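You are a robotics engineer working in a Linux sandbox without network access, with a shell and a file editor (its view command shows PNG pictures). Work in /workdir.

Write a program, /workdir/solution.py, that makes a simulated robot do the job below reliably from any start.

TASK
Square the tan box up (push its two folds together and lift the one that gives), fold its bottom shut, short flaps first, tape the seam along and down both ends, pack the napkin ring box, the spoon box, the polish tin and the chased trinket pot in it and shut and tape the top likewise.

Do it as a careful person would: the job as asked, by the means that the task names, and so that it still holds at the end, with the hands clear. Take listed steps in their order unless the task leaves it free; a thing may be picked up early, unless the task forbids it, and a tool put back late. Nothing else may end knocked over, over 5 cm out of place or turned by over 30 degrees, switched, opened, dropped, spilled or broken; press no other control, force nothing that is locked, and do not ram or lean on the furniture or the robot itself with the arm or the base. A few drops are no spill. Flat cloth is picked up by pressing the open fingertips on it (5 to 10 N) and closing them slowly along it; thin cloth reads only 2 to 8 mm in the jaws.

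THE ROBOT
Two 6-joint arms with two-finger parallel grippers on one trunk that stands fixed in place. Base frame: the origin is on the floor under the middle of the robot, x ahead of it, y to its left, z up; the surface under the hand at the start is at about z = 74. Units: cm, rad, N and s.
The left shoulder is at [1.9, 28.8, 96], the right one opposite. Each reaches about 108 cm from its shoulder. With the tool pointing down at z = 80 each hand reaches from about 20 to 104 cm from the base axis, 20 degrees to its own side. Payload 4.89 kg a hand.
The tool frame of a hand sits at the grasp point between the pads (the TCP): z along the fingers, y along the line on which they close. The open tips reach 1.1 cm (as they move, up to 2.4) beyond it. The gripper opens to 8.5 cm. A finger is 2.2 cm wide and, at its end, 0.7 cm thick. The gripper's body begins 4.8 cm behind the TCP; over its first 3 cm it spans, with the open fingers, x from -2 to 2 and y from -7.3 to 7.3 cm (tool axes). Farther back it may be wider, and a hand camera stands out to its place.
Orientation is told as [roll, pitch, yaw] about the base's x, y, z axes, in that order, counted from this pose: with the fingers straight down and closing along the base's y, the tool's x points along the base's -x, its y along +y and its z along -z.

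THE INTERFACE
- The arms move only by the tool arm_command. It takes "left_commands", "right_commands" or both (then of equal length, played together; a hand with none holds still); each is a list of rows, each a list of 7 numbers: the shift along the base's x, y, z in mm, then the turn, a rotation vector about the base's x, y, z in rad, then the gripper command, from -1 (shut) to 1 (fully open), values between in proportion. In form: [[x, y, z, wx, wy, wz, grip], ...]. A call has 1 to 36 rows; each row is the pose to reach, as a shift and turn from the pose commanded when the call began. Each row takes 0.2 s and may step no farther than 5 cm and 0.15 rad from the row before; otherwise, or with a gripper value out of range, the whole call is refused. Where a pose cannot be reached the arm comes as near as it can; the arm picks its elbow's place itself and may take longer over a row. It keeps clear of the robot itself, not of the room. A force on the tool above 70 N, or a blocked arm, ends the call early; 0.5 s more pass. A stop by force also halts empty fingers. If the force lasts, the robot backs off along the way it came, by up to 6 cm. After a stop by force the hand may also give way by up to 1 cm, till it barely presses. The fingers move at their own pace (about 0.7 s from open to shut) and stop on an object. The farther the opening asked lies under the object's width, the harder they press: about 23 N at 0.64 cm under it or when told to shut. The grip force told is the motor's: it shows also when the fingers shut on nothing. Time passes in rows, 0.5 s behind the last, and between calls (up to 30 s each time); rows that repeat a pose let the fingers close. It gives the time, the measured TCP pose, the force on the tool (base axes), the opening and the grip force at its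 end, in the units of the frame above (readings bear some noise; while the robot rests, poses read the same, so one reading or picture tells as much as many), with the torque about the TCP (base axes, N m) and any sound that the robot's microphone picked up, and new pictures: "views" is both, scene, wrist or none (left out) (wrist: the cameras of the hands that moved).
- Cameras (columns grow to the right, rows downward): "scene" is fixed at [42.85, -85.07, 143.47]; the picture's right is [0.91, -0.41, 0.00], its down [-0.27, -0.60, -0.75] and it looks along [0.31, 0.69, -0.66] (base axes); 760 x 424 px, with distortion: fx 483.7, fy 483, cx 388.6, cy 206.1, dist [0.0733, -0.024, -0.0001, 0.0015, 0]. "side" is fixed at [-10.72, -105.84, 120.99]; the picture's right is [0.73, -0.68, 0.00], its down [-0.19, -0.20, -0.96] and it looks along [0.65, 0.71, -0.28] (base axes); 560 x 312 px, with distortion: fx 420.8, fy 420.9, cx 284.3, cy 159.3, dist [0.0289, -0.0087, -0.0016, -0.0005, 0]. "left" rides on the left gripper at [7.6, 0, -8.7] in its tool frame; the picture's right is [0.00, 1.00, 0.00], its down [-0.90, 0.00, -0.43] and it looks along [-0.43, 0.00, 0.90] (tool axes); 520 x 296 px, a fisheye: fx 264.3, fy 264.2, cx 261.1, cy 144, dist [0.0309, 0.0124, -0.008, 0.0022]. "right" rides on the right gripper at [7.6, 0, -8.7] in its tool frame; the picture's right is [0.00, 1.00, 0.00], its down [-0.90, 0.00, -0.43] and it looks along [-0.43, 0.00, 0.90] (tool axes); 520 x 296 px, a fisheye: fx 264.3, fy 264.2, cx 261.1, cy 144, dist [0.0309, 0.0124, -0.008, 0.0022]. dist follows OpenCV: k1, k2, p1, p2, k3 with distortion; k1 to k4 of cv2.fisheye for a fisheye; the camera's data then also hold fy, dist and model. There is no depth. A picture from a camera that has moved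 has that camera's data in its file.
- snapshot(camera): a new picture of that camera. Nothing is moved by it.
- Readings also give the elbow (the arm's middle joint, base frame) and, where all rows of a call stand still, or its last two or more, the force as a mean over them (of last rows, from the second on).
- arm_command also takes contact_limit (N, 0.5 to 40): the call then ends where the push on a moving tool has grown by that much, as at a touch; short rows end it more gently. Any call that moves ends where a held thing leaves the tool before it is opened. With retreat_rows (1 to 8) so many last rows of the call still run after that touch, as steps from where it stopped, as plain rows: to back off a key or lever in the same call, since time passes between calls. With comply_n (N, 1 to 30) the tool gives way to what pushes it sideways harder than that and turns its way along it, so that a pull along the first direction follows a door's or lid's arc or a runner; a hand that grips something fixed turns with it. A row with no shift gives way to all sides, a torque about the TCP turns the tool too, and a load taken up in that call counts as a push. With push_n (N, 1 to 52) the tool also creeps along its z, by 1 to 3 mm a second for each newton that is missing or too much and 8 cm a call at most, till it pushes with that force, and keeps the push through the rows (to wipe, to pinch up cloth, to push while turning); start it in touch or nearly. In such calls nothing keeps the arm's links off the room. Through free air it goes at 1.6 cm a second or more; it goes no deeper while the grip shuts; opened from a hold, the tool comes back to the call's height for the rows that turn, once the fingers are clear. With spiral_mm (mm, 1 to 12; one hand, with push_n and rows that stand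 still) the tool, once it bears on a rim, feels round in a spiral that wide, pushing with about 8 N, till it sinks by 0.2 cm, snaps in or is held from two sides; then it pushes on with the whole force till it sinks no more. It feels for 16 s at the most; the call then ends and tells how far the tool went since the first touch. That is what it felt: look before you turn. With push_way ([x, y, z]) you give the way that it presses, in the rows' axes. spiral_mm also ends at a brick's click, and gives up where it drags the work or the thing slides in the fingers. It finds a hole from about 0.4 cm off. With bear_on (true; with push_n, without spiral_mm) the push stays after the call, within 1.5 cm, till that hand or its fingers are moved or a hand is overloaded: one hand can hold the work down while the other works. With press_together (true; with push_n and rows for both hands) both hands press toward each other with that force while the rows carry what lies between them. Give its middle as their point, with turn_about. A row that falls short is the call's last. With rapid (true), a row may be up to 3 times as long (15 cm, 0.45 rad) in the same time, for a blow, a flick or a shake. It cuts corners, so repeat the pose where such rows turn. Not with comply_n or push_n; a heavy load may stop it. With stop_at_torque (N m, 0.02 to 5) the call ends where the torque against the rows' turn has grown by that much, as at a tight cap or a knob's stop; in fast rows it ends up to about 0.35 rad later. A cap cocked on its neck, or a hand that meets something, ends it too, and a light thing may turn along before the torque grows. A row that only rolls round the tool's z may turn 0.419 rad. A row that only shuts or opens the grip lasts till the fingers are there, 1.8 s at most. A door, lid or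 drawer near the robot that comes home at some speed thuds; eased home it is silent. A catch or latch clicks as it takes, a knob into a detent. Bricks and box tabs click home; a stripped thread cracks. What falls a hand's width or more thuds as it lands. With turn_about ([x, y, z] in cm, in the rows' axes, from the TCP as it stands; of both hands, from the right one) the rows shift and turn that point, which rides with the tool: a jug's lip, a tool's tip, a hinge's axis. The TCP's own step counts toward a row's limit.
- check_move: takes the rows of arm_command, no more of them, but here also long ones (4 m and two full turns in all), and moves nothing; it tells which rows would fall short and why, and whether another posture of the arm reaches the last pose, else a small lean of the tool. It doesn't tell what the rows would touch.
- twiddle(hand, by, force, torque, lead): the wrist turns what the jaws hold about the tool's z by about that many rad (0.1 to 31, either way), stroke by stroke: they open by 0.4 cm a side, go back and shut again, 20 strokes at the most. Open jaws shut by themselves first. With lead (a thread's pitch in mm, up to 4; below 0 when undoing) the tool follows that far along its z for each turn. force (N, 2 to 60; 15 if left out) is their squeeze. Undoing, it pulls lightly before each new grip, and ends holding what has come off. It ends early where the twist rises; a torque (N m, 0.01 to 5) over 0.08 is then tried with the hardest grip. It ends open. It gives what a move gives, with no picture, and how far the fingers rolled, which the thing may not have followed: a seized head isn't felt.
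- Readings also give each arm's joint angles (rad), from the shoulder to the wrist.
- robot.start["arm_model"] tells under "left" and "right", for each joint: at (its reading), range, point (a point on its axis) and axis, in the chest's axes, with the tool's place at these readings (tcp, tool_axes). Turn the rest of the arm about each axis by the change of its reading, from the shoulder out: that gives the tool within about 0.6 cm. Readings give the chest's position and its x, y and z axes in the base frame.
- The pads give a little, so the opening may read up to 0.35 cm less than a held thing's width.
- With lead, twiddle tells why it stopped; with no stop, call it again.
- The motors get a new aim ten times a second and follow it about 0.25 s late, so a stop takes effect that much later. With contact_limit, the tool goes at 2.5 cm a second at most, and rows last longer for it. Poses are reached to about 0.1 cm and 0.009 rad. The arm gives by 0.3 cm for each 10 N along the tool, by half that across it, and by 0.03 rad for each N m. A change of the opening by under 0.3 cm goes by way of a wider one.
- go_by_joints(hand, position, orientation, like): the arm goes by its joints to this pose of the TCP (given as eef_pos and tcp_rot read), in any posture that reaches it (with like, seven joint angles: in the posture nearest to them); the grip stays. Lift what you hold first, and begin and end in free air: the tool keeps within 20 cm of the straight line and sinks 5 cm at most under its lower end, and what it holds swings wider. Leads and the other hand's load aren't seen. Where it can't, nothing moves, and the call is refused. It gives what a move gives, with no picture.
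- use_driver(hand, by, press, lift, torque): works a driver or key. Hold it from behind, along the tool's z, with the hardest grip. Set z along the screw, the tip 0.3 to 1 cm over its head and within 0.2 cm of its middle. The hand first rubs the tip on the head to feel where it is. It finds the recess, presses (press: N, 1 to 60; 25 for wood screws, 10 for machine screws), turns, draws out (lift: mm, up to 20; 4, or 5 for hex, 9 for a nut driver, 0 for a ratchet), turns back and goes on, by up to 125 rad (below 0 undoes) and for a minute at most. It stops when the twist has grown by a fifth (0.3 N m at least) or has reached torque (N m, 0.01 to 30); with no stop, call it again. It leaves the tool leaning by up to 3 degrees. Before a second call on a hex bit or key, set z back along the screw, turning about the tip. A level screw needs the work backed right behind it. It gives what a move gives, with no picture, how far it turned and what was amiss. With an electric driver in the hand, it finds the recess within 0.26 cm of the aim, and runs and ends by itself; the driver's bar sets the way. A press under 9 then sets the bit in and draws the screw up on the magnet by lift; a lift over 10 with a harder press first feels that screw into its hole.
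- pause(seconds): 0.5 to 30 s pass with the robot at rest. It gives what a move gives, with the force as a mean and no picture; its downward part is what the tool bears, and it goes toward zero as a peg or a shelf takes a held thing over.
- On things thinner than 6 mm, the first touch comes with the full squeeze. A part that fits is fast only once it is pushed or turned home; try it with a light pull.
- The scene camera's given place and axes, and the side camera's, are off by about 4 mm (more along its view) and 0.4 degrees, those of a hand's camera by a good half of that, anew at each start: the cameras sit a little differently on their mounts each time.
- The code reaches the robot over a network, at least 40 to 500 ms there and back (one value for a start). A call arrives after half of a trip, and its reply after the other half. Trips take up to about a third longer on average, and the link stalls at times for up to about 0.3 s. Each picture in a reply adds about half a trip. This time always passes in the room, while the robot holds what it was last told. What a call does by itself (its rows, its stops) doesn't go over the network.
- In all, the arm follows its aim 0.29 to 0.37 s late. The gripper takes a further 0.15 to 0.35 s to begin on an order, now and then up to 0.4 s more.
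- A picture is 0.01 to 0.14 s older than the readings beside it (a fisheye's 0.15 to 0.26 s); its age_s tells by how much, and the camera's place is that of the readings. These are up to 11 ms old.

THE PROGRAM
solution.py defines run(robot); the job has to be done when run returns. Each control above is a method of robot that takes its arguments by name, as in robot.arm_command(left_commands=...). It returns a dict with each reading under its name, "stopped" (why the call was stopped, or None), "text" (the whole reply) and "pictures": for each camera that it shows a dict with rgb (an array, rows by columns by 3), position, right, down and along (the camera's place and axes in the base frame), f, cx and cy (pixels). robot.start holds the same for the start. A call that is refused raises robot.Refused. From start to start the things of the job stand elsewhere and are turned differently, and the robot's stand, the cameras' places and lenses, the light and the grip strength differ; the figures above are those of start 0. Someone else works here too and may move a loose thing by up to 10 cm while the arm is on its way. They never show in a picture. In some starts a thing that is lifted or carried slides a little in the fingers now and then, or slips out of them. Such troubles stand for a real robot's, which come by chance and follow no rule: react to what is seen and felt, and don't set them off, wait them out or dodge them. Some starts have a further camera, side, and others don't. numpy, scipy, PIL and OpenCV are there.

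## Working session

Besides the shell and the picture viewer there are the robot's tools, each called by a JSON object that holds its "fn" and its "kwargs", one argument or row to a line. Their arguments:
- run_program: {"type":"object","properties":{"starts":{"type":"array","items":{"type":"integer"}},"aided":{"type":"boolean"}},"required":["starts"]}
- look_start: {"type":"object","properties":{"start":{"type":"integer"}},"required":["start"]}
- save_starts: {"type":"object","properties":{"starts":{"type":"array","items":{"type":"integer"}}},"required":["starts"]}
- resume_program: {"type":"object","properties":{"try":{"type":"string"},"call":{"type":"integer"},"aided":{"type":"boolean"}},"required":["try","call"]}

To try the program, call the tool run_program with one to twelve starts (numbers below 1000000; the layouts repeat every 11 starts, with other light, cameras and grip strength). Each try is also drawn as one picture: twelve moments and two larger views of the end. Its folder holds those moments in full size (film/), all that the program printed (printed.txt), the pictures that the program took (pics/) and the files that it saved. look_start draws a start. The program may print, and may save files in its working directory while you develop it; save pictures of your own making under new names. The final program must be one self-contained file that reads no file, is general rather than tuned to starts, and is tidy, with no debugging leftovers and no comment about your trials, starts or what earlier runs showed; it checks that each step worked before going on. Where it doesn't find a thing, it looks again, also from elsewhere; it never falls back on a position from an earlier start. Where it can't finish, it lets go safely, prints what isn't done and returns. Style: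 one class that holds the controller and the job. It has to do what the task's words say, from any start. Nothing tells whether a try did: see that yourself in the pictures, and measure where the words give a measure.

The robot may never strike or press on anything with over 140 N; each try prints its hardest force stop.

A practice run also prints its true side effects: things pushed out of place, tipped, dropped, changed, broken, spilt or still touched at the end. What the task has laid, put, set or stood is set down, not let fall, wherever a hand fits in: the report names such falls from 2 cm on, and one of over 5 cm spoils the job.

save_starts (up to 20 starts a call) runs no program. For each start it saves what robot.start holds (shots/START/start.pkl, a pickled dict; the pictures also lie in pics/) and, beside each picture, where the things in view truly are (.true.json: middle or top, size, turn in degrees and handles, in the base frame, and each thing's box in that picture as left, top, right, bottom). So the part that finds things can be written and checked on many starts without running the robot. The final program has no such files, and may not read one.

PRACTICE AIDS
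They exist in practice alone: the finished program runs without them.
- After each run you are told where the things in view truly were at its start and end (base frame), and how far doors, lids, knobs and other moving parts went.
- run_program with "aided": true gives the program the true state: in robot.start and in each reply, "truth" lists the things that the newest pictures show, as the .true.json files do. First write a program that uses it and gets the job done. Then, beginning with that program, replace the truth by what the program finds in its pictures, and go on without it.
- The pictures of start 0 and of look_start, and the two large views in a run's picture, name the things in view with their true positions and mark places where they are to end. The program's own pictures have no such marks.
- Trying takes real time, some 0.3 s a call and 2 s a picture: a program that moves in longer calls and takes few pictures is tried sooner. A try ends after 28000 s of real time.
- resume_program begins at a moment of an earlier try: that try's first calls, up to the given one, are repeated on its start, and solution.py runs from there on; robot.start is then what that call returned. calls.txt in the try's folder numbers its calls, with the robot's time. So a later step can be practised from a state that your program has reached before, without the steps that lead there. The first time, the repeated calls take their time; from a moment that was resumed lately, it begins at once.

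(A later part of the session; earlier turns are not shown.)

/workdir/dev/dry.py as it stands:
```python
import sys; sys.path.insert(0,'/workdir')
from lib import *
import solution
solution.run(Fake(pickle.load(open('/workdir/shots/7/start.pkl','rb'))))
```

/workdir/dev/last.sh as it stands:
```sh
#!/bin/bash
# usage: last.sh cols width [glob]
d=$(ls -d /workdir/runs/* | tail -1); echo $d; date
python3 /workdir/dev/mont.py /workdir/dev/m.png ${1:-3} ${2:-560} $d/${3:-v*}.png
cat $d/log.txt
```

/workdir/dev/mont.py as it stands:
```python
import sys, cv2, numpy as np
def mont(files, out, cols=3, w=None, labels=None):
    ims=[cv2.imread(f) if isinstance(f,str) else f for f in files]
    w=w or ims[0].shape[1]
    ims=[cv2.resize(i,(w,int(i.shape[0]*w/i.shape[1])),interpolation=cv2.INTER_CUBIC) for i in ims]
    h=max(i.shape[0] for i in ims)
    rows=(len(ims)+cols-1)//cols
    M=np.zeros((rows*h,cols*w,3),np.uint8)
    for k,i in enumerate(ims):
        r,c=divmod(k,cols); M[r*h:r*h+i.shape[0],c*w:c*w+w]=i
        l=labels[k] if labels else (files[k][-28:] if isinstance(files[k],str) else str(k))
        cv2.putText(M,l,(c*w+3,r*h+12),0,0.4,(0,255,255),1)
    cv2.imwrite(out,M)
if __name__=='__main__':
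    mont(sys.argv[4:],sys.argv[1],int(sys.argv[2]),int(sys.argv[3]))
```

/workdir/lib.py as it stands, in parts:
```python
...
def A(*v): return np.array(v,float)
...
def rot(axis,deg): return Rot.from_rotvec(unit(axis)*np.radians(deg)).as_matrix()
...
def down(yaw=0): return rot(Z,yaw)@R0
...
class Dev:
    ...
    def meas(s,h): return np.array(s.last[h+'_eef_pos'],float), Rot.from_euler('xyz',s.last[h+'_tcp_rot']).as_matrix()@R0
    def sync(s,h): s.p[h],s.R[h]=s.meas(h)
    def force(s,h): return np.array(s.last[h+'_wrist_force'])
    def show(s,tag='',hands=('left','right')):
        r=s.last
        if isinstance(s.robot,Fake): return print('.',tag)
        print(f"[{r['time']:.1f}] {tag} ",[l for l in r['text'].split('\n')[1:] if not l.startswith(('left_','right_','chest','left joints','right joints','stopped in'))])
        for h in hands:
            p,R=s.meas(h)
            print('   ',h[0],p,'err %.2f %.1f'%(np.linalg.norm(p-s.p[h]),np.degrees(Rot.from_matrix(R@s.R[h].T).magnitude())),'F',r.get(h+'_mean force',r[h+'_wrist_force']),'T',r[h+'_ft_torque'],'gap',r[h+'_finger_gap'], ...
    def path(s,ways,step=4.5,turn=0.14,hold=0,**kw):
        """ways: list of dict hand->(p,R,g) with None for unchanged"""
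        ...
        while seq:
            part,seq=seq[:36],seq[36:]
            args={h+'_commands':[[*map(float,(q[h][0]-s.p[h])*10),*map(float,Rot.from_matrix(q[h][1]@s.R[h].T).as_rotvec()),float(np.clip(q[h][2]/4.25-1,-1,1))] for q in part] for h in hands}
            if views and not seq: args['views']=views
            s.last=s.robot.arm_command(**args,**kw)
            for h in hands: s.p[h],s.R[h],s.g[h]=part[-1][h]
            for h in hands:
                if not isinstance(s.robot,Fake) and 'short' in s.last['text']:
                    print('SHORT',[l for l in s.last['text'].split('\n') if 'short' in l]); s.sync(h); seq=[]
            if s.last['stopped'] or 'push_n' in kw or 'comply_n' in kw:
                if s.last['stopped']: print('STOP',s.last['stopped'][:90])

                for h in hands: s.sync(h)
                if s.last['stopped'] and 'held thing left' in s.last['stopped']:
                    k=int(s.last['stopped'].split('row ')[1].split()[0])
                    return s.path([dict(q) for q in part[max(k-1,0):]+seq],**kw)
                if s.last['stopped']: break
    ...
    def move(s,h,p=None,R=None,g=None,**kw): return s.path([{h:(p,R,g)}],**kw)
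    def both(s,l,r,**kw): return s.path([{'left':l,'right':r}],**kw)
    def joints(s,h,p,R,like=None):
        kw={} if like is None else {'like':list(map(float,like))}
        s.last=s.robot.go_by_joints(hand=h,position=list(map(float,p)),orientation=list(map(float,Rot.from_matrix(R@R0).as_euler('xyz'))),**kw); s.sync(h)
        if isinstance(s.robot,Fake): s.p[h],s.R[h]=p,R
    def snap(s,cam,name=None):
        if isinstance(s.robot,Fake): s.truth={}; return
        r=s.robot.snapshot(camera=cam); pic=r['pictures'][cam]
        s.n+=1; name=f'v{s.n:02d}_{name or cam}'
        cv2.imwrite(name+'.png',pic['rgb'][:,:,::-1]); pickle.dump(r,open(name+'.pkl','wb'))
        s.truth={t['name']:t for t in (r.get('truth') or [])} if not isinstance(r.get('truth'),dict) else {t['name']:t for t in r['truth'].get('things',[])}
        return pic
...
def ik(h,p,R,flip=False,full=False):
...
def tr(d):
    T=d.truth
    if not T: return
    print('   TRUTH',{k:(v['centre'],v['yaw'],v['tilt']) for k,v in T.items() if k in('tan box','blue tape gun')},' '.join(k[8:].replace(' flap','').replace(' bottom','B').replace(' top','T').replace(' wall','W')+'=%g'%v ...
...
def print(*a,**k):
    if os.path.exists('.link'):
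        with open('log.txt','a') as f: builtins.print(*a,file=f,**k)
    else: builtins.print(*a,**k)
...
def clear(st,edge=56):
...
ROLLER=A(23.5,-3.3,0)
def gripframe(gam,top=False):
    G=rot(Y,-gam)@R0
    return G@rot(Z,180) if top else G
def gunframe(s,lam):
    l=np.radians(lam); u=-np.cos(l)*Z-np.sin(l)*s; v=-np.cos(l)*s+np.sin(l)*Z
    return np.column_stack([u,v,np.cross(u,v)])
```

```bash
cd /workdir && cat > /tmp/k.py <<'E'
import sys; sys.path.insert(0,'/workdir')
from lib import *
gp=A(4,0,1)
GF=gripframe(48)
for k in range(11):
    T=json.load(open(f'shots/{k}/pics/000_scene.true.json')) if os.path.exists(f'shots/{k}/pics/000_scene.true.json') else json.load(open(f'shots/{k}/true.json'))
    T=T if isinstance(T,list) else T.get('things',T)
    T={t['name']:t for t in T} if isinstance(T,list) else T
    g=T.get('blue tape gun')
    if not g: print(k,'none'); continue
    G0=rot(Z,g['yaw']); H=A(*g['handles'][0])
    print(k,H,g['yaw'],ik('right',H+G0@gp,G0@GF),clear({'right':(H+G0@gp,G0@GF,2)}))
C=A(76,-15,0)
for b in (120,135,150,165,180,210,240,270,300):
    s=rot(Z,b)@X
    print(b)
    for c,lam in ((C+Z*88-s*12.5,0),(C+Z*80-s*12.5,0),(C+Z*94,45),(C+Z*88+s*12.5,65),(C+Z*80+s*12.5,65)):
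        G=gunframe(s,lam); p=c+G@(gp-ROLLER); o=ik('right',p,G@GF,full=True); print('  ',lam,*((o[0],o[1]['w3'],o[1]['w1'],o[1]['el']) if o else ()))
E
python3 /tmp/k.py; ls shots/0 shots/0/pics
```

```text
0 none
1 none
2 [ 74.4 -50.3  76.9] 3.0 [-0.41  0.86  0.    1.91  3.56  1.23 -0.32] {'rlim': np.float64(0.952728867396833), 'rtab': np.float64(2.452809699773624)}
3 none
4 none
5 [ 78.2 -56.4  76.9] 19.0 [-0.53  0.9   0.    1.73  3.26  0.97 -0.66] {'rlim': np.float64(0.7722206548276696), 'rtab': np.float64(2.452809699773624)}
6 [ 73.3 -45.3  76.9] 17.0 [-0.38  0.84  0.    1.95  3.5   1.08 -0.5 ] {'rlim': np.float64(0.8835277017308776), 'rtab': np.float64(2.452809699773624)}
7 [ 70.  -46.9  76.9] 10.0 [-0.41  0.82  0.    2.05  3.61  1.15 -0.42] {'rlim': np.float64(0.8123847170172622), 'rtab': np.float64(2.452809699773624)}
8 none
9 none
10 [ 74.2 -52.8  76.9] 25.0 [-0.53  0.84  0.    1.87  3.28  0.92 -0.76] {'rlim': np.float64(0.7152850091430953), 'rtab': np.float64(2.452809699773624)}
120
   0 [-0.14  0.42  0.    1.54  2.58  1.15  2.62] [ 69.01 -37.28 125.48] [ 59.18 -48.73 119.7 ] [ 23.34 -43.72 134.77]
   0 [-0.14  0.51  0.    1.64  2.77  1.15  2.62] [ 69.01 -37.28 117.48] [ 59.18 -48.73 111.7 ] [ 26.65 -44.18 133.09]
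   45 [0.51 0.41 0.   1.7  3.02 2.11 2.54] [ 49.02  -2.66 122.84] [ 49.85 -16.74 114.94] [ 20.43 -33.15 134.99]
   65 [0.85 0.79 0.   1.54 3.26 2.59 2.44] [ 38.57  15.44 106.83] [44.15  2.55 98.84] [ 25.42 -18.8  125.86]
   65 [0.85 0.93 0.   1.53 3.39 2.59 2.44] [38.57 15.44 98.83] [44.15  2.55 90.84] [ 27.95 -15.92 121.39]
135
   0 [-0.14  0.53  0.    1.34  2.37  1.01  2.36] [ 75.02 -38.33 125.48] [ 64.51 -49.66 120.73] [ 27.52 -44.37 132.58]
   0 [-0.14  0.61  0.    1.44  2.55  1.01  2.36] [ 75.02 -38.33 117.48] [ 64.51 -49.66 112.73] [ 30.12 -44.74 130.89]
   45 [0.4  0.29 0.   1.88 3.17 1.81 2.31] [ 46.75 -10.07 122.84] [ 46.75 -23.87 114.43] [ 17.06 -36.52 136.67]
   65 [0.81 0.64 0.   1.9  3.66 2.33 2.19] [ 31.97   4.72 106.83] [38.18 -7.18 97.82] [ 22.91 -23.22 130.17]
   65 [0.81 0.81 0.   1.89 3.83 2.33 2.19] [31.97  4.72 98.83] [38.18 -7.18 89.82] [ 26.71 -19.23 125.32]
150
   0 [-0.12  0.66  0.    1.1   2.1   0.91  2.09] [ 81.09 -37.79 125.48] [ 70.16 -49.23 122.17] [ 31.96 -44.51 129.57]
   0 [-0.12  0.72  0.    1.22  2.27  0.91  2.09] [ 81.09 -37.79 117.48] [ 70.16 -49.23 114.17] [ 33.78 -44.73 128.05]
   45 [0.25 0.2  0.   2.01 3.22 1.46 2.09] [ 46.47 -17.8  122.84] [ 44.5  -31.42 114.35] [ 13.97 -39.24 137.66]
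   65 [0.67 0.49 0.   2.24 3.96 1.96 2.01] [ 28.37  -7.35 106.83] [ 33.55 -19.43  97.42] [ 21.38 -29.01 133.43]
   65 [0.67 0.72 0.   2.23 4.17 1.96 2.01] [28.37 -7.35 98.83] [ 33.55 -19.43  89.42] [ 27.64 -24.08 127.9 ]
165
   0 [-0.09  0.81  0.    0.79  1.76  0.85  1.8 ] [ 86.81 -35.7  125.48] [ 75.85 -47.48 123.95] [ 36.82 -44.02 125.2 ]
   0 [-0.09  0.84  0.    0.94  1.94  0.85  1.8 ] [ 86.81 -35.7  117.48] [ 75.85 -47.48 115.95] [ 37.69 -44.1  124.25]
   45 [0.08 0.14 0.   2.07 3.15 1.1  1.84] [ 48.2  -25.35 122.84] [ 43.27 -38.46 114.77] [ 11.85 -40.85 138.09]
   65 [0.34 0.38 0.   2.53 4.15 1.4  1.82] [ 28.01 -19.94 106.83] [ 29.27 -32.97  97.35] [ 20.62 -36.05 135.46]
   65 [0.34 0.7  0.   2.5  4.45 1.4  1.82] [ 28.01 -19.94  98.83] [ 29.27 -32.97  89.35] [ 31.59 -32.15 128.48]
180
   0 [-0.04  1.07  0.    0.26  1.29  0.84  1.51] [ 91.8  -32.19 125.48] [ 81.28 -44.46 125.86] [ 43.27 -42.87 116.42]
   0 [-0.04  1.02  0.    0.57  1.55  0.84  1.51] [ 91.8  -32.19 117.48] [ 81.28 -44.46 117.86] [ 42.12 -42.82 118.39]
   45 [-0.08  0.12  0.    2.05  2.9   0.78  1.49] [ 51.83 -32.19 122.84] [ 43.4  -44.26 116.16] [ 11.08 -41.7  138.2 ]
   65 [-0.15  0.29  0.    2.69  4.04  0.7   1.47] [ 30.92 -32.19 106.83] [ 24.24 -44.03  98.09] [ 17.97 -43.09 136.77]
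   65 [-0.15  0.71  0.    2.67  4.45  0.7   1.47] [ 30.92 -32.19  98.83] [ 24.24 -44.03  90.09] [ 33.63 -45.44 128.12]
210
   0
   0
   45 [-0.23  0.22  0.    1.69  1.77  0.56  0.42] [ 63.66 -41.98 122.84] [ 51.1  -52.03 124.31] [ 15.18 -43.47 137.48]
   65 [-0.59  0.02  0.    2.23  1.48  0.45 -0.52] [ 45.56 -52.43 106.83] [ 32.52 -58.97 113.79] [  7.24 -41.99 138.49]
   65 [-0.59  0.2   0.    2.31  1.75  0.45 -0.52] [ 45.56 -52.43  98.83] [ 32.52 -58.97 105.79] [ 13.52 -46.21 137.62]
240
   0
   0
   45 [-0.22  0.63  0.    0.96  0.85  0.79 -0.33] [ 78.8  -44.53 122.84] [ 68.84 -55.32 129.59] [ 30.59 -46.77 130.34]
   65 [-0.53  0.6   0.    1.37  0.84  0.83 -0.96] [ 68.35 -62.63 106.83] [ 58.31 -71.5  115.89] [ 27.06 -53.39 131.12]
   65 [-0.53  0.69  0.    1.45  1.    0.83 -0.96] [ 68.35 -62.63  98.83] [ 58.31 -71.5  107.89] [ 29.66 -54.9  128.87]
270
   0
   0
   45
   65
   65
300
   0
   0
   45
   65
   65
shots/0:
left.png
pics
right.png
scene.png
side.png
start.pkl

shots/0/pics:
000_left.json
000_left.png
000_left.true.json
000_right.json
000_right.png
000_right.true.json
000_scene.json
000_scene.png
000_scene.true.json
000_side.json
000_side.png
000_side.true.json
```

```bash
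cd /workdir && cat > solution.py <<'E'
import sys
sys.path.insert(0,'/workdir')
from lib import *
def run(robot):
    t0=time.time()
    d=Dev(robot); h='right'
    G0=rot(Z,10); H=A(70.0,-46.9,76.9); gp=A(4.3,0,0.4); GF=gripframe(40,True)
    p=H+G0@gp; R=G0@GF
    def inhand():
        d.snap(h); t=d.truth.get('blue tape gun')
        if t:
            pp,RR=d.meas(h); G=RR@GF.T
            print('   inhand handle',G.T@(A(*t['handles'][0])-pp)+gp,'centre',G.T@(A(*t['centre'])-pp)+gp,t['yaw'],t['tilt'])
    d.joints(h,p+Z*12,R)
    d.path([{h:(p+Z*10,R,4),'left':(A(75,25,105),)},{h:(p+Z*3-X,)},{h:(p,),'step':1}],hold=2); d.show('',[h])
    d.move(h,g=0,hold=5); d.show('',[h]); inhand()
    d.move(h,d.p[h]+Z*10,step=1,hold=3); d.show('lifted',[h]); inhand(); d.snap('side')
    s=rot(Z,130)@X
    def at(c,lam):
        G=gunframe(s,lam); return {h:(c+G@(gp-ROLLER),G@GF)}
    c=A(80,-24,76.4); lam=35
    q=A(70,-38,104)
    d.path([{h:(q,)}]+[{h:(q,R@rot(Z,-a))} for a in (90,180)]); inhand()
    d.path([at(c+Z*8,lam),at(c+Z*2.5,lam)],hold=6); d.show('above',[h]); inhand()
    d.move('left',A(85,3,79.5),rot(Z,-15)@rot(X,-30)@down(-90),g=6); d.move('left',A(85,3,75),step=.3,contact_limit=3); d.move('left',d.p['left']-Z*.4,hold=3)
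    d.path([at(c-Z*2,lam)],step=.3,contact_limit=3); d.show('touch'); 
    d.move(h,d.p[h]-Z*.6,hold=6); d.show('press',[h]); d.snap('left'); tr(d)
    for k in range(3):
        d.move(h,d.p[h]+s*2,step=.5); d.show('roll',[h]); d.move(h,hold=5); d.show('rest',[h]); 
    d.snap('left'); tr(d)
    print([v for k,v in d.truth.items() if 'tape' in k]); inhand()
    d.move(h,d.p[h]+s*1+Z*4,step=.5,hold=5); d.show('up',[h]); d.snap('side'); tr(d); d.snap('scene'); d.snap('left')
    print(time.time()-t0)
E
python3 dev/dry.py
```

```text
. 
. 
. lifted
. above
. touch
. press
. roll
. rest
. roll
. rest
. roll
. rest
[]
. up
0.12120342254638672
```

{"fn": "run_program", "kwargs": {
  "starts": [7],
  "aided": true
}}

```text
start 7: the program ran to its end; ended at 54 s after 29 calls; force stops 0; side effects: order carton left is still touched; order carton left top is still touched; order gun is still touched; picture: runs/014_start7/film.png
truly, at the start (base frame, cm): tan box middle [76.5, -2.5, 74.2], turned -90.0 degrees; napkin ring box middle [79.1, 32.4, 76.2], turned 133.0 degrees; tan box inside top [71.5, -2.5, 81.8], turned -90.0 degrees; spoon box middle [65.6, 31.2, 75.3], turned 130.0 degrees; polish tin middle [75.6, 16.8, 75.5], turned 123.0 degrees; chased trinket pot middle [95.1, 10.9, 75.9], turned -151.0 degrees; tan box right bottom flap middle [67.5, -21.0, 74.4], turned to -0.0 degrees (shut 90.0, open 0.0); tan box back bottom flap middle [67.1, -17.5, 75.1], turned to 0.0 degrees (shut 90.0, open 0.0); tan box right wall middle [76.5, -21.0, 74.4], turned to 2.0 degrees (shut 90.0, open 0.0); tan box back wall middle [76.5, -17.5, 75.1], turned to 178.0 degrees (shut 90.0, open 0.0); tan box right top flap middle [85.5, -21.0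, 74.4], turned to -0.0 degrees (shut 90.0, open 0.0); blue tape gun middle [78.9, -43.6, 76.9], turned 10.0 degrees; tan box back top flap middle [85.9, -17.5, 75.1], turned to 0.0 degrees (shut 90.0, open 0.0); tan box front bottom flap middle [67.1, -2.5, 74.2], turned to 0.0 degrees (shut 90.0, open 0.0); tan box left bottom flap middle [67.5, 1.0, 74.8], turned to 0.0 degrees (shut 90.0, open 0.0); tan box left wall middle [76.5, 1.0, 74.8], turned to 2.0 degrees (shut 90.0, open 0.0)
truly, at the end (base frame, cm): tan box middle [76.5, -2.5, 74.2], turned -90.0 degrees; napkin ring box middle [79.1, 32.4, 76.2], turned 133.0 degrees; tan box inside top [71.6, -2.5, 81.8], turned -90.0 degrees; spoon box middle [65.6, 31.2, 75.3], turned 130.0 degrees; polish tin middle [75.6, 16.8, 75.5], turned 123.0 degrees; chased trinket pot middle [95.1, 10.9, 75.9], turned -151.0 degrees; tan box left top flap middle [85.5, 1.0, 74.8], turned to 0.4 degrees (shut 90.0, open 0.0); tan box front top flap middle [85.9, -2.5, 74.2], turned to 0.0 degrees (shut 90.0, open 0.0); blue tape gun middle [65.5, -31.5, 101.4], turned 107.0 degrees; tan box left wall middle [76.5, 1.0, 74.8], turned to 2.0 degrees (shut 90.0, open 0.0); tan box left bottom flap middle [67.5, 1.0, 74.8], turned to 0.0 degrees (shut 90.0, open 0.0); tan box front bottom flap middle [67.1, -2.5, 74.2], turned to -0.0 degrees (shut 90.0, open 0.0); tan box back top flap middle [85.9, -17.5, 75.1], turned to 0.0 degrees (shut 90.0, open 0.0); tan box back wall middle [76.5, -17.5, 75.1], turned to 178.0 degrees (shut 90.0, open 0.0); tan box right top flap middle [85.5, -21.0, 74.4], turned to -0.0 degrees (shut 90.0, open 0.0); tan box right wall middle [76.5, -21.0, 74.4], turned to 2.0 degrees (shut 90.0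, open 0.0)
truly, parts that move: tan box right bottom flap turns from 90 (shut) to 0 (open) degrees: -0 at the start, -0 to -0 on the way, -0 at the end; tan box back bottom flap turns from 90 (shut) to 0 (open) degrees: 0 at the start, 0 to 0 on the way, 0 at the end; tan box right wall turns from 90 (shut) to 0 (open) degrees: 2 at the start, 2 to 2 on the way, 2 at the end; tan box back wall turns from 90 (shut) to 0 (open) degrees: 178 at the start, 178 to 178 on the way, 178 at the end; tan box right top flap turns from 90 (shut) to 0 (open) degrees: -0 at the start, -0 to -0 on the way, -0 at the end; tan box back top flap turns from 90 (shut) to 0 (open) degrees: 0 at the start, 0 to 0 on the way, 0 at the end; tan box front bottom flap turns from 90 (shut) to 0 (open) degrees: 0 at the start, 0 to 0 on the way, -0 at the end; tan box left bottom flap turns from 90 (shut) to 0 (open) degrees: 0 at the start, 0 to 0 on the way, 0 at the end
```

```bash
cd /workdir && dev/last.sh 4 450
```

```text
/workdir/runs/014_start7
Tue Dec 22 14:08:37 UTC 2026
[7.8]   []
    r [ 74.17 -46.12  77.27] err 0.08 0.2 F [0.28, -0.1, 0.1] T [0.01, 0.01, -0.01] gap 3.98 0.0
[10.6]   []
    r [ 74.15 -46.11  77.3 ] err 0.10 0.3 F [0.06, -0.2, 0.53] T [0.07, 0.19, 0.01] gap 2.22 26.8
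   inhand handle [0.09 0.05 0.02] centre [ 9.43  1.73 -0.02] 10.0 0
[14.6] lifted  []
    r [ 74.39 -46.15  87.27] err 0.16 0.3 F [0.19, 0.11, -4.3] T [-0.17, 0.31, -0.03] gap 2.22 26.3
   inhand handle [0.04 0.01 0.14] centre [ 9.39  1.67 -0.07] 10.0 1
SHORT ['right hand out of reach, approached as far as the arm can: row 27 (row 27: joint 6 at its end (1 is at the shoulder); short by 0.2 cm and 0.157 rad)']
   inhand handle [ 0.16 -0.02  0.55] centre [ 9.45  1.8  -0.26] 109.0 83
SHORT ['right hand out of reach, approached as far as the arm can: row 1 (row 1: joint 6 at its end (1 is at the shoulder); short by 1.9 cm and 0.122 rad)']
[23.3] above  ['right hand out of reach, approached as far as the arm can: row 1 (row 1: joint 6 at its end (1 is at the shoulder); short by 1.9 cm and 0.122 rad)']
    r [ 70.22 -37.44 103.98] err 0.00 0.0 F [-0.1, 0.1, -4.7] T [0.01, -0.02, 0.03] gap 2.22 26.6
   inhand handle [ 0.2  -0.01  0.52] centre [ 9.48  1.73 -0.32] 110.0 83
STOP stopped in row 10 (left hand): the force on the tool changed by as much as was asked; the 
SHORT ['right hand out of reach, approached as far as the arm can: row 5 (row 5: joint 6 at its end (1 is at the shoulder); short by 0.4 cm and 0.052 rad)']
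[34.0] touch  ['right hand out of reach, approached as far as the arm can: row 5 (row 5: joint 6 at its end (1 is at the shoulder); short by 0.4 cm and 0.052 rad)']
    l [85.11  3.03 77.03] err 0.36 0.2 F [-1.8, 0.4, 5.2] T [0.01, 0.01, -0.07] gap 6.07 1.7
    r [ 70.46 -36.3  103.5 ] err 0.00 0.0 F [-1.3, 0.0, -4.7] T [0.04, -0.01, -0.01] gap 2.22 26.7
[36.4] press  []
    r [ 70.46 -36.31 102.92] err 0.02 0.0 F [0.15, 0.07, -3.97] T [-0.01, -0.04, -0.01] gap 2.22 26.8
   TRUTH {'tan box': ([76.5, -2.5, 74.2], -90.0, 0), 'blue tape gun': ([70.1, -36.8, 97.4], 108.0, 84)} leftW=2 rightW=2
[38.5] roll  []
    r [ 69.14 -34.83 102.92] err 0.07 0.1 F [0.9, -0.4, -4.6] T [-0.03, -0.03, 0.03] gap 2.22 26.7
[40.6] rest  []
    r [ 69.15 -34.84 102.91] err 0.08 0.0 F [-0.15, -0.09, -4.23] T [0.0, 0.01, -0.03] gap 2.22 26.7
[42.4] roll  []
    r [ 67.93 -33.32 103.  ] err 0.14 0.0 F [-0.5, -0.2, -4.5] T [0.05, 0.01, 0.02] gap 2.22 26.9
[44.4] rest  []
    r [ 67.94 -33.32 103.  ] err 0.14 0.0 F [0.12, -0.01, -4.27] T [0.01, -0.01, -0.03] gap 2.22 26.9
[46.1] roll  []
    r [ 66.56 -31.69 102.92] err 0.05 0.0 F [0.3, -0.2, -4.0] T [0.03, 0.0, -0.01] gap 2.22 26.5
[48.3] rest  []
    r [ 66.57 -31.69 102.92] err 0.04 0.0 F [-0.11, -0.07, -4.14] T [0.02, -0.01, -0.03] gap 2.22 26.8
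   TRUTH {'tan box': ([76.5, -2.5, 74.2], -90.0, 0), 'blue tape gun': ([66.2, -32.2, 97.4], 107.0, 84)} leftW=2 rightW=2
[{'name': 'blue tape gun', 'centre': [66.2, -32.2, 97.4], 'size': [30.7, 12.5, 5.8], 'yaw': 107.0, 'tilt': 84, 'foot_top_z': [80.9, 114.0], 'handles': [[67.1, -32.7, 106.9]]}]
   inhand handle [0.16 0.03 0.51] centre [ 9.52  1.77 -0.27] 107.0 84
[52.8] up  []
    r [ 65.87 -30.97 106.93] err 0.10 0.0 F [-0.18, -0.08, -4.03] T [0.0, -0.02, 0.03] gap 2.22 27.3
   TRUTH {'tan box': ([76.5, -2.5, 74.2], -90.0, 0), 'blue tape gun': ([65.5, -31.5, 101.4], 107.0, 84)} leftW=2 rightW=2
71.92287182807922
```

View /workdir/dev/m.png

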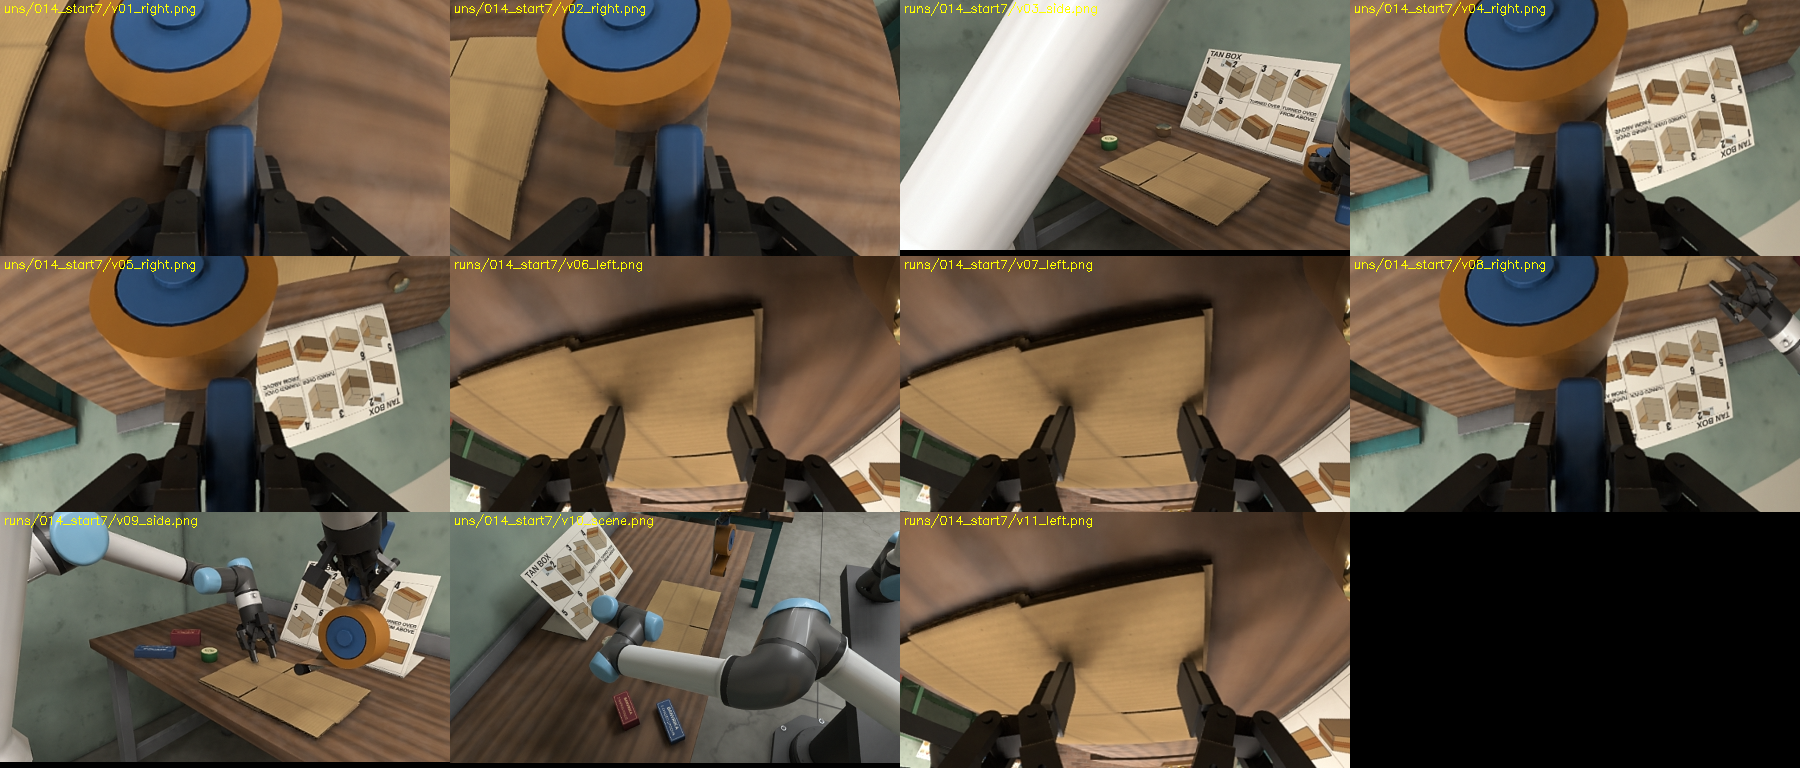

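```bash
cd /workdir && python3 - <<'E'
s=open('lib.py').read()
s=s.replace("kw={} if like is None else {'like':list(map(float,like))}","kw={'like':list(map(float,ik(h,p,R) if like is None else like))}")
s=s.replace("s.sync(h); seq=[]","s.sync(h); print(s.last[h+'_joint angles']); raise SystemExit")
open('lib.py','w').write(s)
E
sed -i "s/d.joints(h,p+Z\*12,R)/d.joints(h,p+Z*12,R); print(d.last['right_joint angles'],ik(h,p+Z*12,R))/" solution.py; sed -i 's/gripframe(40,True)/gripframe(44,True)/' solution.py
```

```text
(no output)
```

{"fn": "run_program", "kwargs": {
  "starts": [7],
  "aided": true
}}

```text
start 7: the program ran to its end; ended at 58 s after 29 calls; force stops 0; side effects: order carton left is still touched; order carton left top is still touched; order gun is still touched; picture: runs/015_start7/film.png
truly, at the start (base frame, cm): tan box middle [76.5, -2.5, 74.2], turned -90.0 degrees; napkin ring box middle [79.1, 32.4, 76.2], turned 133.0 degrees; tan box inside top [71.5, -2.5, 81.8], turned -90.0 degrees; spoon box middle [65.6, 31.2, 75.3], turned 130.0 degrees; polish tin middle [75.6, 16.8, 75.5], turned 123.0 degrees; chased trinket pot middle [95.1, 10.9, 75.9], turned -151.0 degrees; tan box right bottom flap middle [67.5, -21.0, 74.4], turned to -0.0 degrees (shut 90.0, open 0.0); tan box back bottom flap middle [67.1, -17.5, 75.1], turned to 0.0 degrees (shut 90.0, open 0.0); tan box right wall middle [76.5, -21.0, 74.4], turned to 2.0 degrees (shut 90.0, open 0.0); tan box back wall middle [76.5, -17.5, 75.1], turned to 178.0 degrees (shut 90.0, open 0.0); tan box right top flap middle [85.5, -21.0, 74.4], turned to -0.0 degrees (shut 90.0, open 0.0); blue tape gun middle [78.9, -43.6, 76.9], turned 10.0 degrees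; tan box back top flap middle [85.9, -17.5, 75.1], turned to 0.0 degrees (shut 90.0, open 0.0); tan box front bottom flap middle [67.1, -2.5, 74.2], turned to 0.0 degrees (shut 90.0, open 0.0); tan box left bottom flap middle [67.5, 1.0, 74.8], turned to 0.0 degrees (shut 90.0, open 0.0); tan box left wall middle [76.5, 1.0, 74.8], turned to 2.0 degrees (shut 90.0, open 0.0)
truly, at the end (base frame, cm): tan box middle [76.5, -2.5, 74.2], turned -90.0 degrees; napkin ring box middle [79.1, 32.4, 76.2], turned 133.0 degrees; tan box inside top [71.6, -2.5, 81.8], turned -90.0 degrees; spoon box middle [65.6, 31.2, 75.3], turned 130.0 degrees; polish tin middle [75.6, 16.8, 75.5], turned 123.0 degrees; chased trinket pot middle [95.1, 10.9, 75.9], turned -151.0 degrees; tan box left top flap middle [85.5, 1.0, 74.8], turned to 0.4 degrees (shut 90.0, open 0.0); tan box front top flap middle [85.9, -2.5, 74.2], turned to 0.0 degrees (shut 90.0, open 0.0); blue tape gun middle [73.1, -15.6, 94.4], turned -45.0 degrees; tan box left wall middle [76.5, 1.0, 74.8], turned to 2.0 degrees (shut 90.0, open 0.0); tan box left bottom flap middle [67.5, 1.0, 74.8], turned to 0.0 degrees (shut 90.0, open 0.0); tan box front bottom flap middle [67.1, -2.5, 74.2], turned to 0.0 degrees (shut 90.0, open 0.0); tan box back top flap middle [85.9, -17.5, 75.1], turned to 0.0 degrees (shut 90.0, open 0.0); tan box back wall middle [76.5, -17.5, 75.1], turned to 178.0 degrees (shut 90.0, open 0.0); tan box back bottom flap middle [67.1, -17.5, 75.1], turned to 0.0 degrees (shut 90.0, open 0.0); tan box right top flap middle [85.5, -21.0, 74.4], turned to 0.0 degrees (shut 90.0, open 0.0)
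truly, parts that move: tan box right bottom flap turns from 90 (shut) to 0 (open) degrees: -0 at the start, -0 to -0 on the way, -0 at the end; tan box back bottom flap turns from 90 (shut) to 0 (open) degrees: 0 at the start, 0 to 0 on the way, 0 at the end; tan box right wall turns from 90 (shut) to 0 (open) degrees: 2 at the start, 2 to 2 on the way, 2 at the end; tan box back wall turns from 90 (shut) to 0 (open) degrees: 178 at the start, 178 to 178 on the way, 178 at the end; tan box right top flap turns from 90 (shut) to 0 (open) degrees: -0 at the start, -0 to -0 on the way, 0 at the end; tan box back top flap turns from 90 (shut) to 0 (open) degrees: 0 at the start, 0 to 0 on the way, 0 at the end; tan box front bottom flap turns from 90 (shut) to 0 (open) degrees: 0 at the start, 0 to 0 on the way, 0 at the end; tan box left bottom flap turns from 90 (shut) to 0 (open) degrees: 0 at the start, 0 to 0 on the way, 0 at the end
```

```bash
cd /workdir && dev/last.sh 4 450
```

```text
/workdir/runs/015_start7
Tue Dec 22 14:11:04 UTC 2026
[-0.396, 0.513, 0.0, 2.04, 3.236, 1.185, 2.712] [-0.4   0.51  0.    2.04  3.24  1.19  2.71]
[7.7]   []
    r [ 74.17 -46.13  77.33] err 0.08 0.4 F [0.18, 0.07, -0.16] T [0.02, 0.0, 0.01] gap 3.94 0.1
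[10.3]   []
    r [ 74.17 -46.13  77.34] err 0.08 0.3 F [0.15, -0.1, 0.47] T [0.09, 0.27, -0.02] gap 2.22 26.8
   inhand handle [ 0.06 -0.04 -0.04] centre [ 9.41  1.79 -0.03] 10.0 0
[14.4] lifted  []
    r [ 74.34 -46.17  87.25] err 0.12 0.2 F [-0.12, 0.11, -4.16] T [-0.11, 0.3, -0.04] gap 2.22 26.4
   inhand handle [ 0.1  -0.01  0.15] centre [ 9.43  1.72 -0.14] 10.0 2
   inhand handle [0.1  0.   0.31] centre [ 9.49  1.78 -0.2 ] 10.0 91
[26.1] above  []
    r [ 74.33 -17.95  96.29] err 0.24 0.5 F [0.05, -0.02, -4.0] T [0.15, 0.15, -0.01] gap 2.22 27.2
   inhand handle [0.17 0.02 0.3 ] centre [ 9.49  1.72 -0.19] -44.0 92
STOP stopped in row 10 (left hand): the force on the tool changed by as much as was asked; the 
STOP stopped in row 9 (right hand): the force on the tool changed by as much as was asked; the 
[37.4] touch  []
    l [85.11  3.04 77.06] err 0.40 0.0 F [0.6, 0.2, 1.3] T [0.0, -0.06, 0.0] gap 6.04 0.6
    r [ 74.34 -17.97  94.24] err 0.00 0.0 F [0.0, 0.1, -1.3] T [0.05, 0.04, 0.02] gap 2.22 26.8
[39.7] press  []
    r [ 74.2  -17.96  93.95] err 0.34 0.7 F [-0.45, 0.42, 3.13] T [-0.2, -0.12, 0.0] gap 2.22 26.7
   TRUTH {'tan box': ([76.5, -2.5, 74.3], -90.0, 1), 'blue tape gun': ([77.6, -20.9, 90.8], -44.0, 92)} leftW=2 rightW=2
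[41.8] roll  []
    r [ 72.95 -16.44  93.89] err 0.27 1.0 F [0.7, -0.9, 2.7] T [-0.38, -0.32, -0.01] gap 2.22 26.5
[44.0] rest  []
    r [ 72.94 -16.44  93.89] err 0.27 1.0 F [0.41, -0.2, 2.88] T [-0.36, -0.28, -0.02] gap 2.22 26.9
[45.7] roll  []
    r [ 71.75 -15.    93.89] err 0.27 1.1 F [-0.1, -0.8, 3.1] T [-0.48, -0.29, 0.0] gap 2.22 26.6
[47.8] rest  []
    r [ 71.75 -14.99  93.89] err 0.26 1.1 F [0.69, -0.8, 3.04] T [-0.42, -0.3, -0.02] gap 2.22 25.7
[49.6] roll  []
    r [ 70.44 -13.38  93.88] err 0.24 1.3 F [-0.2, -0.8, 3.9] T [-0.52, -0.38, -0.01] gap 2.22 26.7
[51.7] rest  []
    r [ 70.43 -13.38  93.87] err 0.24 1.3 F [0.39, -0.9, 3.83] T [-0.5, -0.35, -0.01] gap 2.22 27.3
   TRUTH {'tan box': ([76.5, -2.5, 74.3], -90.0, 0), 'blue tape gun': ([73.8, -16.4, 90.8], -45.0, 92)} leftW=2
[{'name': 'blue tape gun', 'centre': [73.8, -16.4, 90.8], 'size': [30.7, 12.5, 5.8], 'yaw': -45.0, 'tilt': 92, 'foot_top_z': [74.6, 106.9], 'handles': [[68.9, -11.4, 97.2]]}]
   inhand handle [ 0.14 -0.03  0.3 ] centre [ 9.43  1.78 -0.23] -45.0 92
[56.2] up  []
    r [ 69.76 -12.62  97.66] err 0.08 0.3 F [-0.04, 0.13, -3.93] T [0.17, 0.21, 0.01] gap 2.22 27.2
   TRUTH {'tan box': ([76.5, -2.5, 74.2], -90.0, 0), 'blue tape gun': ([73.1, -15.6, 94.4], -45.0, 92)} leftW=2
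83.97183609008789
```

View /workdir/dev/m.png

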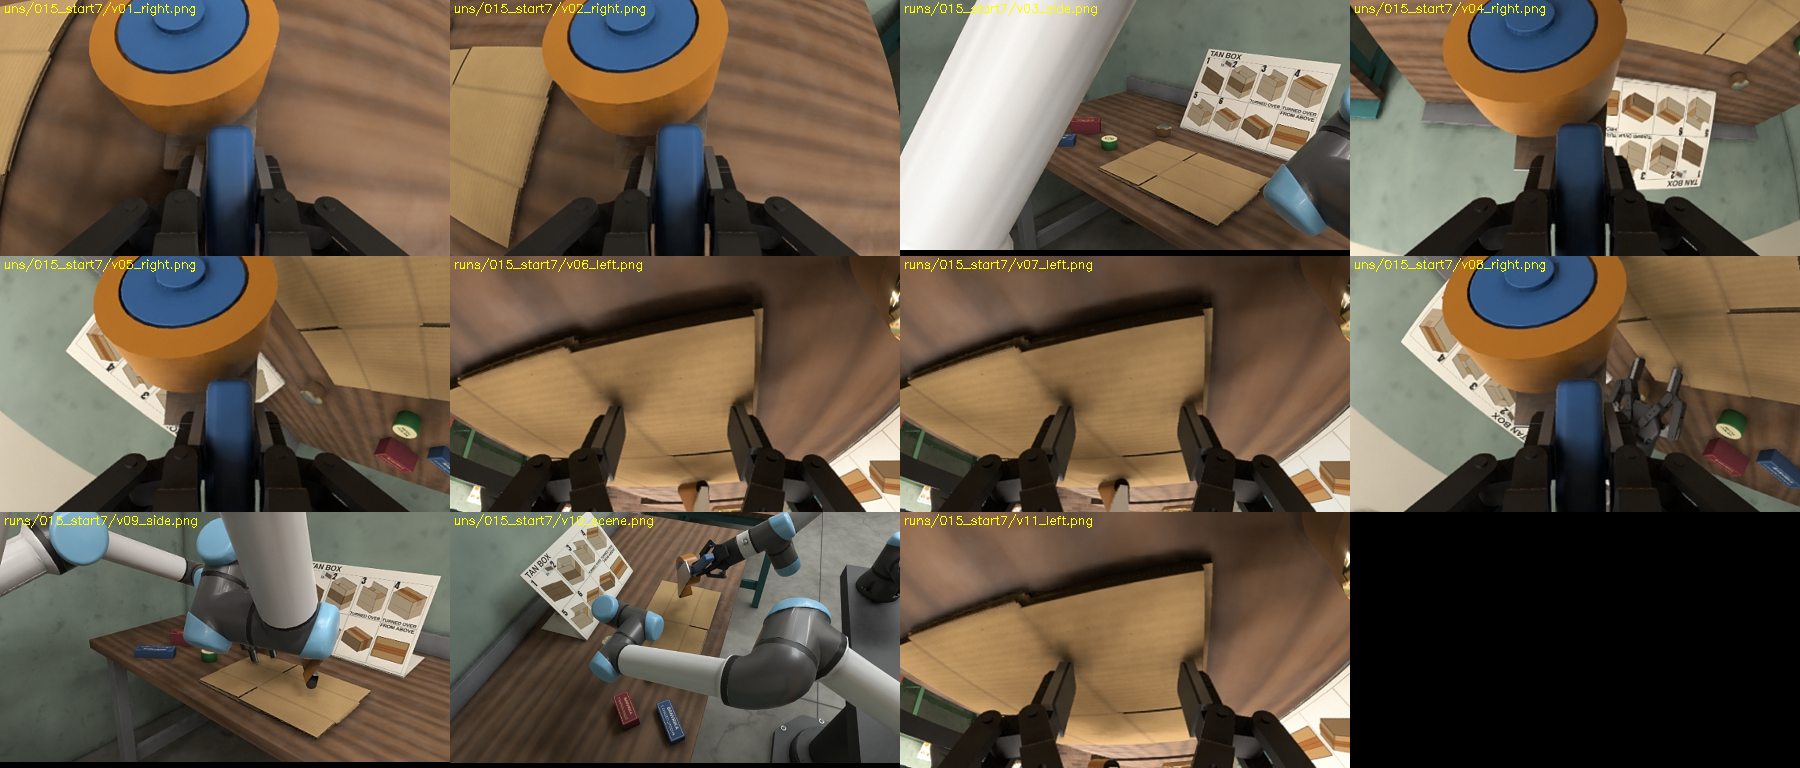

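```bash
cd /workdir && cp solution.py /tmp/tape2.py; cat > solution.py <<'E'
import sys
sys.path.insert(0,'/workdir')
from lib import *
def run(robot):
    t0=time.time()
    d=Dev(robot)
    if isinstance(robot,Fake): d.both((A(67,-3,100),rot(X,-20)@down(-90),0),(A(67,-17,100),rot(X,20)@down(90),0))
    def clamp(c,yaw,half,pitch=0):
        o={}
        for h,s in(('left',1),('right',-1)):
            P=rot(Z,yaw)@rot(Y,-pitch); R=P@rot(X,-30*s)@down(-90*s)
            o[h]=(c+P@Y*s*half-R@A(-1.1,0,1.87),R,6)
        return o
    c=A(67,-10.3,87.1); c2=A(78,-14,87.1)
    d.path([clamp(c+Z*17,0,13),clamp(c+Z*8,0,14),clamp(c,0,13)])
    d.path([clamp(c,0,11.0)],step=.4,hold=2); d.show()
    d.path([clamp(c+Z*1.5,0,11)]+[clamp(c+(c2-c)*u+Z*1.5,45*u,11) for u in np.linspace(0,1,9)]+[clamp(c2,45,11),clamp(c2,45,13)],step=.7); d.show()
    d.path([clamp(c2+Z*20,45,15)]); d.snap('side'); tr(d)
    s=rot(Z,135)@X; b=np.cross(Z,s)
    def at(a,r,tilt=25):
        o={}
        for h,k in(('left',1),('right',-1)):
            R=rot(Z,-45)@rot(X,-tilt*k)@down(-90*k); t=np.radians(a); S=b*k
            dr=S*np.sin(t)+Z*np.cos(t); n=-S*np.cos(t)+Z*np.sin(t)
            o[h]=(A(c2[0],c2[1],92.7)-S*7.7+r*dr+(.2+1.1*abs(R[:,0]@n))*n-R[:,2]*2.4,R,0)
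        return o
    w=at(-20,12)
    d.path([{h:(c2+Z*24+Y*k*15,rot(X,-25*k)@down(-90*k),0) for h,k in(('left',1),('right',-1))},w,at(-30,7)]); d.snap('side'); tr(d)
    prev=-30
    for a in (45,80,88,92,96,100,105,112):
        rr=lambda b:np.interp(b,[0,90,135],[5.5,4.7,4.5])
        d.path([at(t,rr(t)) for t in np.linspace(prev,a,2+abs(a-prev)//6)[1:]],hold=4); d.show(a); d.snap('side'); tr(d); prev=a
        if d.force('left')[2]>14: break
    d.path([at(t,5) for t in np.linspace(prev,20,10)[1:]],hold=5); d.snap('side'); tr(d)
    d.path([at(0,14)]); d.snap('left'); tr(d)
    print(time.time()-t0)
E
python3 dev/dry.py
```

```text
. 
   WARN {'rlim': -0.01, 'right reach': -1.0} {'left': (array([67.47, -3.47, 88.17]), array([ 0.4 ,  0.63,  0.  ,  1.67,  2.79,  1.38, -0.34])), 'right': (array([ 88.53, -24.53,  88.17]), None)}
. 
   WARN {'right reach': -1.0} {'left': (array([ 66.06,  -2.06, 108.17]), array([ 0.39,  0.36,  0.  ,  1.51,  2.36,  1.38, -0.35])), 'right': (array([ 89.94, -25.94, 108.17]), None)}
   WARN {'right reach': -1.0, 'llim': -0.09, 'left reach': -1.0} {'left': (array([ 87.43,  -4.57, 100.29]), None), 'right': (array([ 68.57, -23.43, 100.29]), array([-0.04,  0.25,  0.  ,  1.8 ,  2.35,  1.26, -0.77]))}
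   WARN {'left reach': -1.0} {'left': (array([ 81.9 , -10.1 ,  98.89]), None), 'right': (array([ 74.1 , -17.9 ,  98.89]), array([ 0.06,  0.41,  0.  ,  1.61,  2.36,  1.29, -0.68]))}
. 45
   WARN {'left reach': -1.0} {'left': (array([ 80.89, -11.11,  96.18]), None), 'right': (array([ 75.11, -16.89,  96.18]), array([ 0.07,  0.47,  0.  ,  1.61,  2.42,  1.29, -0.67]))}
. 80
   WARN {'left reach': -1.0} {'left': (array([ 80.84, -11.16,  95.67]), None), 'right': (array([ 75.16, -16.84,  95.67]), array([ 0.07,  0.48,  0.  ,  1.61,  2.43,  1.29, -0.66]))}
. 88
   WARN {'left reach': -1.0} {'left': (array([ 80.83, -11.17,  95.41]), None), 'right': (array([ 75.17, -16.83,  95.41]), array([ 0.07,  0.48,  0.  ,  1.61,  2.43,  1.29, -0.66]))}
. 92
   WARN {'left reach': -1.0} {'left': (array([ 80.82, -11.18,  95.15]), None), 'right': (array([ 75.18, -16.82,  95.15]), array([ 0.07,  0.49,  0.  ,  1.62,  2.44,  1.29, -0.66]))}
. 96
   WARN {'left reach': -1.0} {'left': (array([ 80.82, -11.18,  94.89]), None), 'right': (array([ 75.18, -16.82,  94.89]), array([ 0.07,  0.49,  0.  ,  1.62,  2.45,  1.29, -0.66]))}
. 100
   WARN {'left reach': -1.0} {'left': (array([ 80.83, -11.17,  94.55]), None), 'right': (array([ 75.17, -16.83,  94.55]), array([ 0.07,  0.49,  0.  ,  1.62,  2.45,  1.29, -0.66]))}
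. 105
   WARN {'left reach': -1.0} {'left': (array([ 80.88, -11.12,  94.08]), None), 'right': (array([ 75.12, -16.88,  94.08]), array([ 0.07,  0.5 ,  0.  ,  1.63,  2.46,  1.29, -0.67]))}
. 112
   WARN {'left reach': -1.0} {'left': (array([83.6 , -8.4 , 99.91]), None), 'right': (array([ 72.4 , -19.6 ,  99.91]), array([ 0.03,  0.36,  0.  ,  1.67,  2.35,  1.28, -0.71]))}
   WARN {'left reach': -1.0} {'left': (array([ 85.01,  -6.99, 108.88]), None), 'right': (array([ 70.99, -21.01, 108.88]), array([ 0.01,  0.25,  0.  ,  1.57,  2.14,  1.27, -0.73]))}
0.09006929397583008
```

{"fn": "resume_program", "kwargs": {
  "try": "010_start7",
  "call": 94,
  "aided": true
}}

```text
start 7: the program ran to its end; ended at 207 s after 4 calls; force stops 0; side effects: none; picture: runs/016_start7/film.png
truly, at the start (base frame, cm): tan box middle [76.5, -2.5, 74.2], turned -90.0 degrees; napkin ring box middle [79.1, 32.4, 76.2], turned 133.0 degrees; tan box inside top [71.5, -2.5, 81.8], turned -90.0 degrees; spoon box middle [65.6, 31.2, 75.3], turned 130.0 degrees; polish tin middle [75.6, 16.8, 75.5], turned 123.0 degrees; chased trinket pot middle [95.1, 10.9, 75.9], turned -151.0 degrees; tan box right bottom flap middle [67.5, -21.0, 74.4], turned to -0.0 degrees (shut 90.0, open 0.0); tan box back bottom flap middle [67.1, -17.5, 75.1], turned to 0.0 degrees (shut 90.0, open 0.0); tan box right wall middle [76.5, -21.0, 74.4], turned to 2.0 degrees (shut 90.0, open 0.0); tan box back wall middle [76.5, -17.5, 75.1], turned to 178.0 degrees (shut 90.0, open 0.0); tan box right top flap middle [85.5, -21.0, 74.4], turned to -0.0 degrees (shut 90.0, open 0.0); blue tape gun middle [78.9, -43.6, 76.9], turned 10.0 degrees; tan box back top flap middle [85.9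, -17.5, 75.1], turned to 0.0 degrees (shut 90.0, open 0.0); tan box front bottom flap middle [67.1, -2.5, 74.2], turned to 0.0 degrees (shut 90.0, open 0.0); tan box left bottom flap middle [67.5, 1.0, 74.8], turned to 0.0 degrees (shut 90.0, open 0.0); tan box left wall middle [76.5, 1.0, 74.8], turned to 2.0 degrees (shut 90.0, open 0.0)
truly, at the end (base frame, cm): tan box middle [72.4, -19.5, 87.1], turned -45.0 degrees; napkin ring box middle [79.1, 32.4, 76.2], turned 133.0 degrees; tan box inside top [77.8, -14.1, 92.1], turned -45.0 degrees; spoon box middle [65.6, 31.2, 75.3], turned 130.0 degrees; polish tin middle [75.7, 19.5, 75.5], turned 119.0 degrees; chased trinket pot middle [95.1, 10.9, 75.9], turned -151.0 degrees; tan box right wall middle [85.7, -22.0, 87.1], turned to 89.8 degrees (shut 90.0, open 0.0); tan box left wall middle [70.0, -6.1, 87.1], turned to 89.8 degrees (shut 90.0, open 0.0); tan box right bottom flap middle [83.0, -19.4, 92.8], turned to 82.3 degrees (shut 90.0, open 0.0); tan box left bottom flap middle [72.7, -8.8, 92.6], turned to 85.8 degrees (shut 90.0, open 0.0); tan box left top flap middle [70.0, -6.1, 78.2], turned to 0.0 degrees (shut 90.0, open 0.0); tan box right top flap middle [85.7, -22.1, 78.2], turned to -0.0 degrees (shut 90.0, open 0.0); tan box back wall middle [83.3, -8.7, 87.1], turned to 90.2 degrees (shut 90.0, open 0.0); tan box back bottom flap middle [83.3, -8.7, 96.5], turned to 0.0 degrees (shut 90.0, open 0.0); tan box front bottom flap middle [72.4, -19.5, 96.5], turned to 0.0 degrees (shut 90.0, open 0.0); tan box back top flap middle [83.3, -8.8, 77.8], turned to 1.0 degrees (shut 90.0, open 0.0)
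truly, parts that move: tan box right bottom flap turns from 90 (shut) to 0 (open) degrees: -0 at the start, -0 to 146.3 on the way, 82.3 at the end; tan box back bottom flap turns from 90 (shut) to 0 (open) degrees: 0 at the start, 0 to 0 on the way, 0 at the end; tan box right wall turns from 90 (shut) to 0 (open) degrees: 2 at the start, 2 to 130.7 on the way, 89.8 at the end; tan box back wall turns from 90 (shut) to 0 (open) degrees: 178 at the start, 49.3 to 178 on the way, 90.2 at the end; tan box right top flap turns from 90 (shut) to 0 (open) degrees: -0 at the start, -0 to -0 on the way, -0 at the end; tan box back top flap turns from 90 (shut) to 0 (open) degrees: 0 at the start, 0 to 1 on the way, 1 at the end; tan box front bottom flap turns from 90 (shut) to 0 (open) degrees: 0 at the start, 0 to 0 on the way, 0 at the end; tan box left bottom flap turns from 90 (shut) to 0 (open) degrees: 0 at the start, 0 to 151.8 on the way, 85.8 at the end
```

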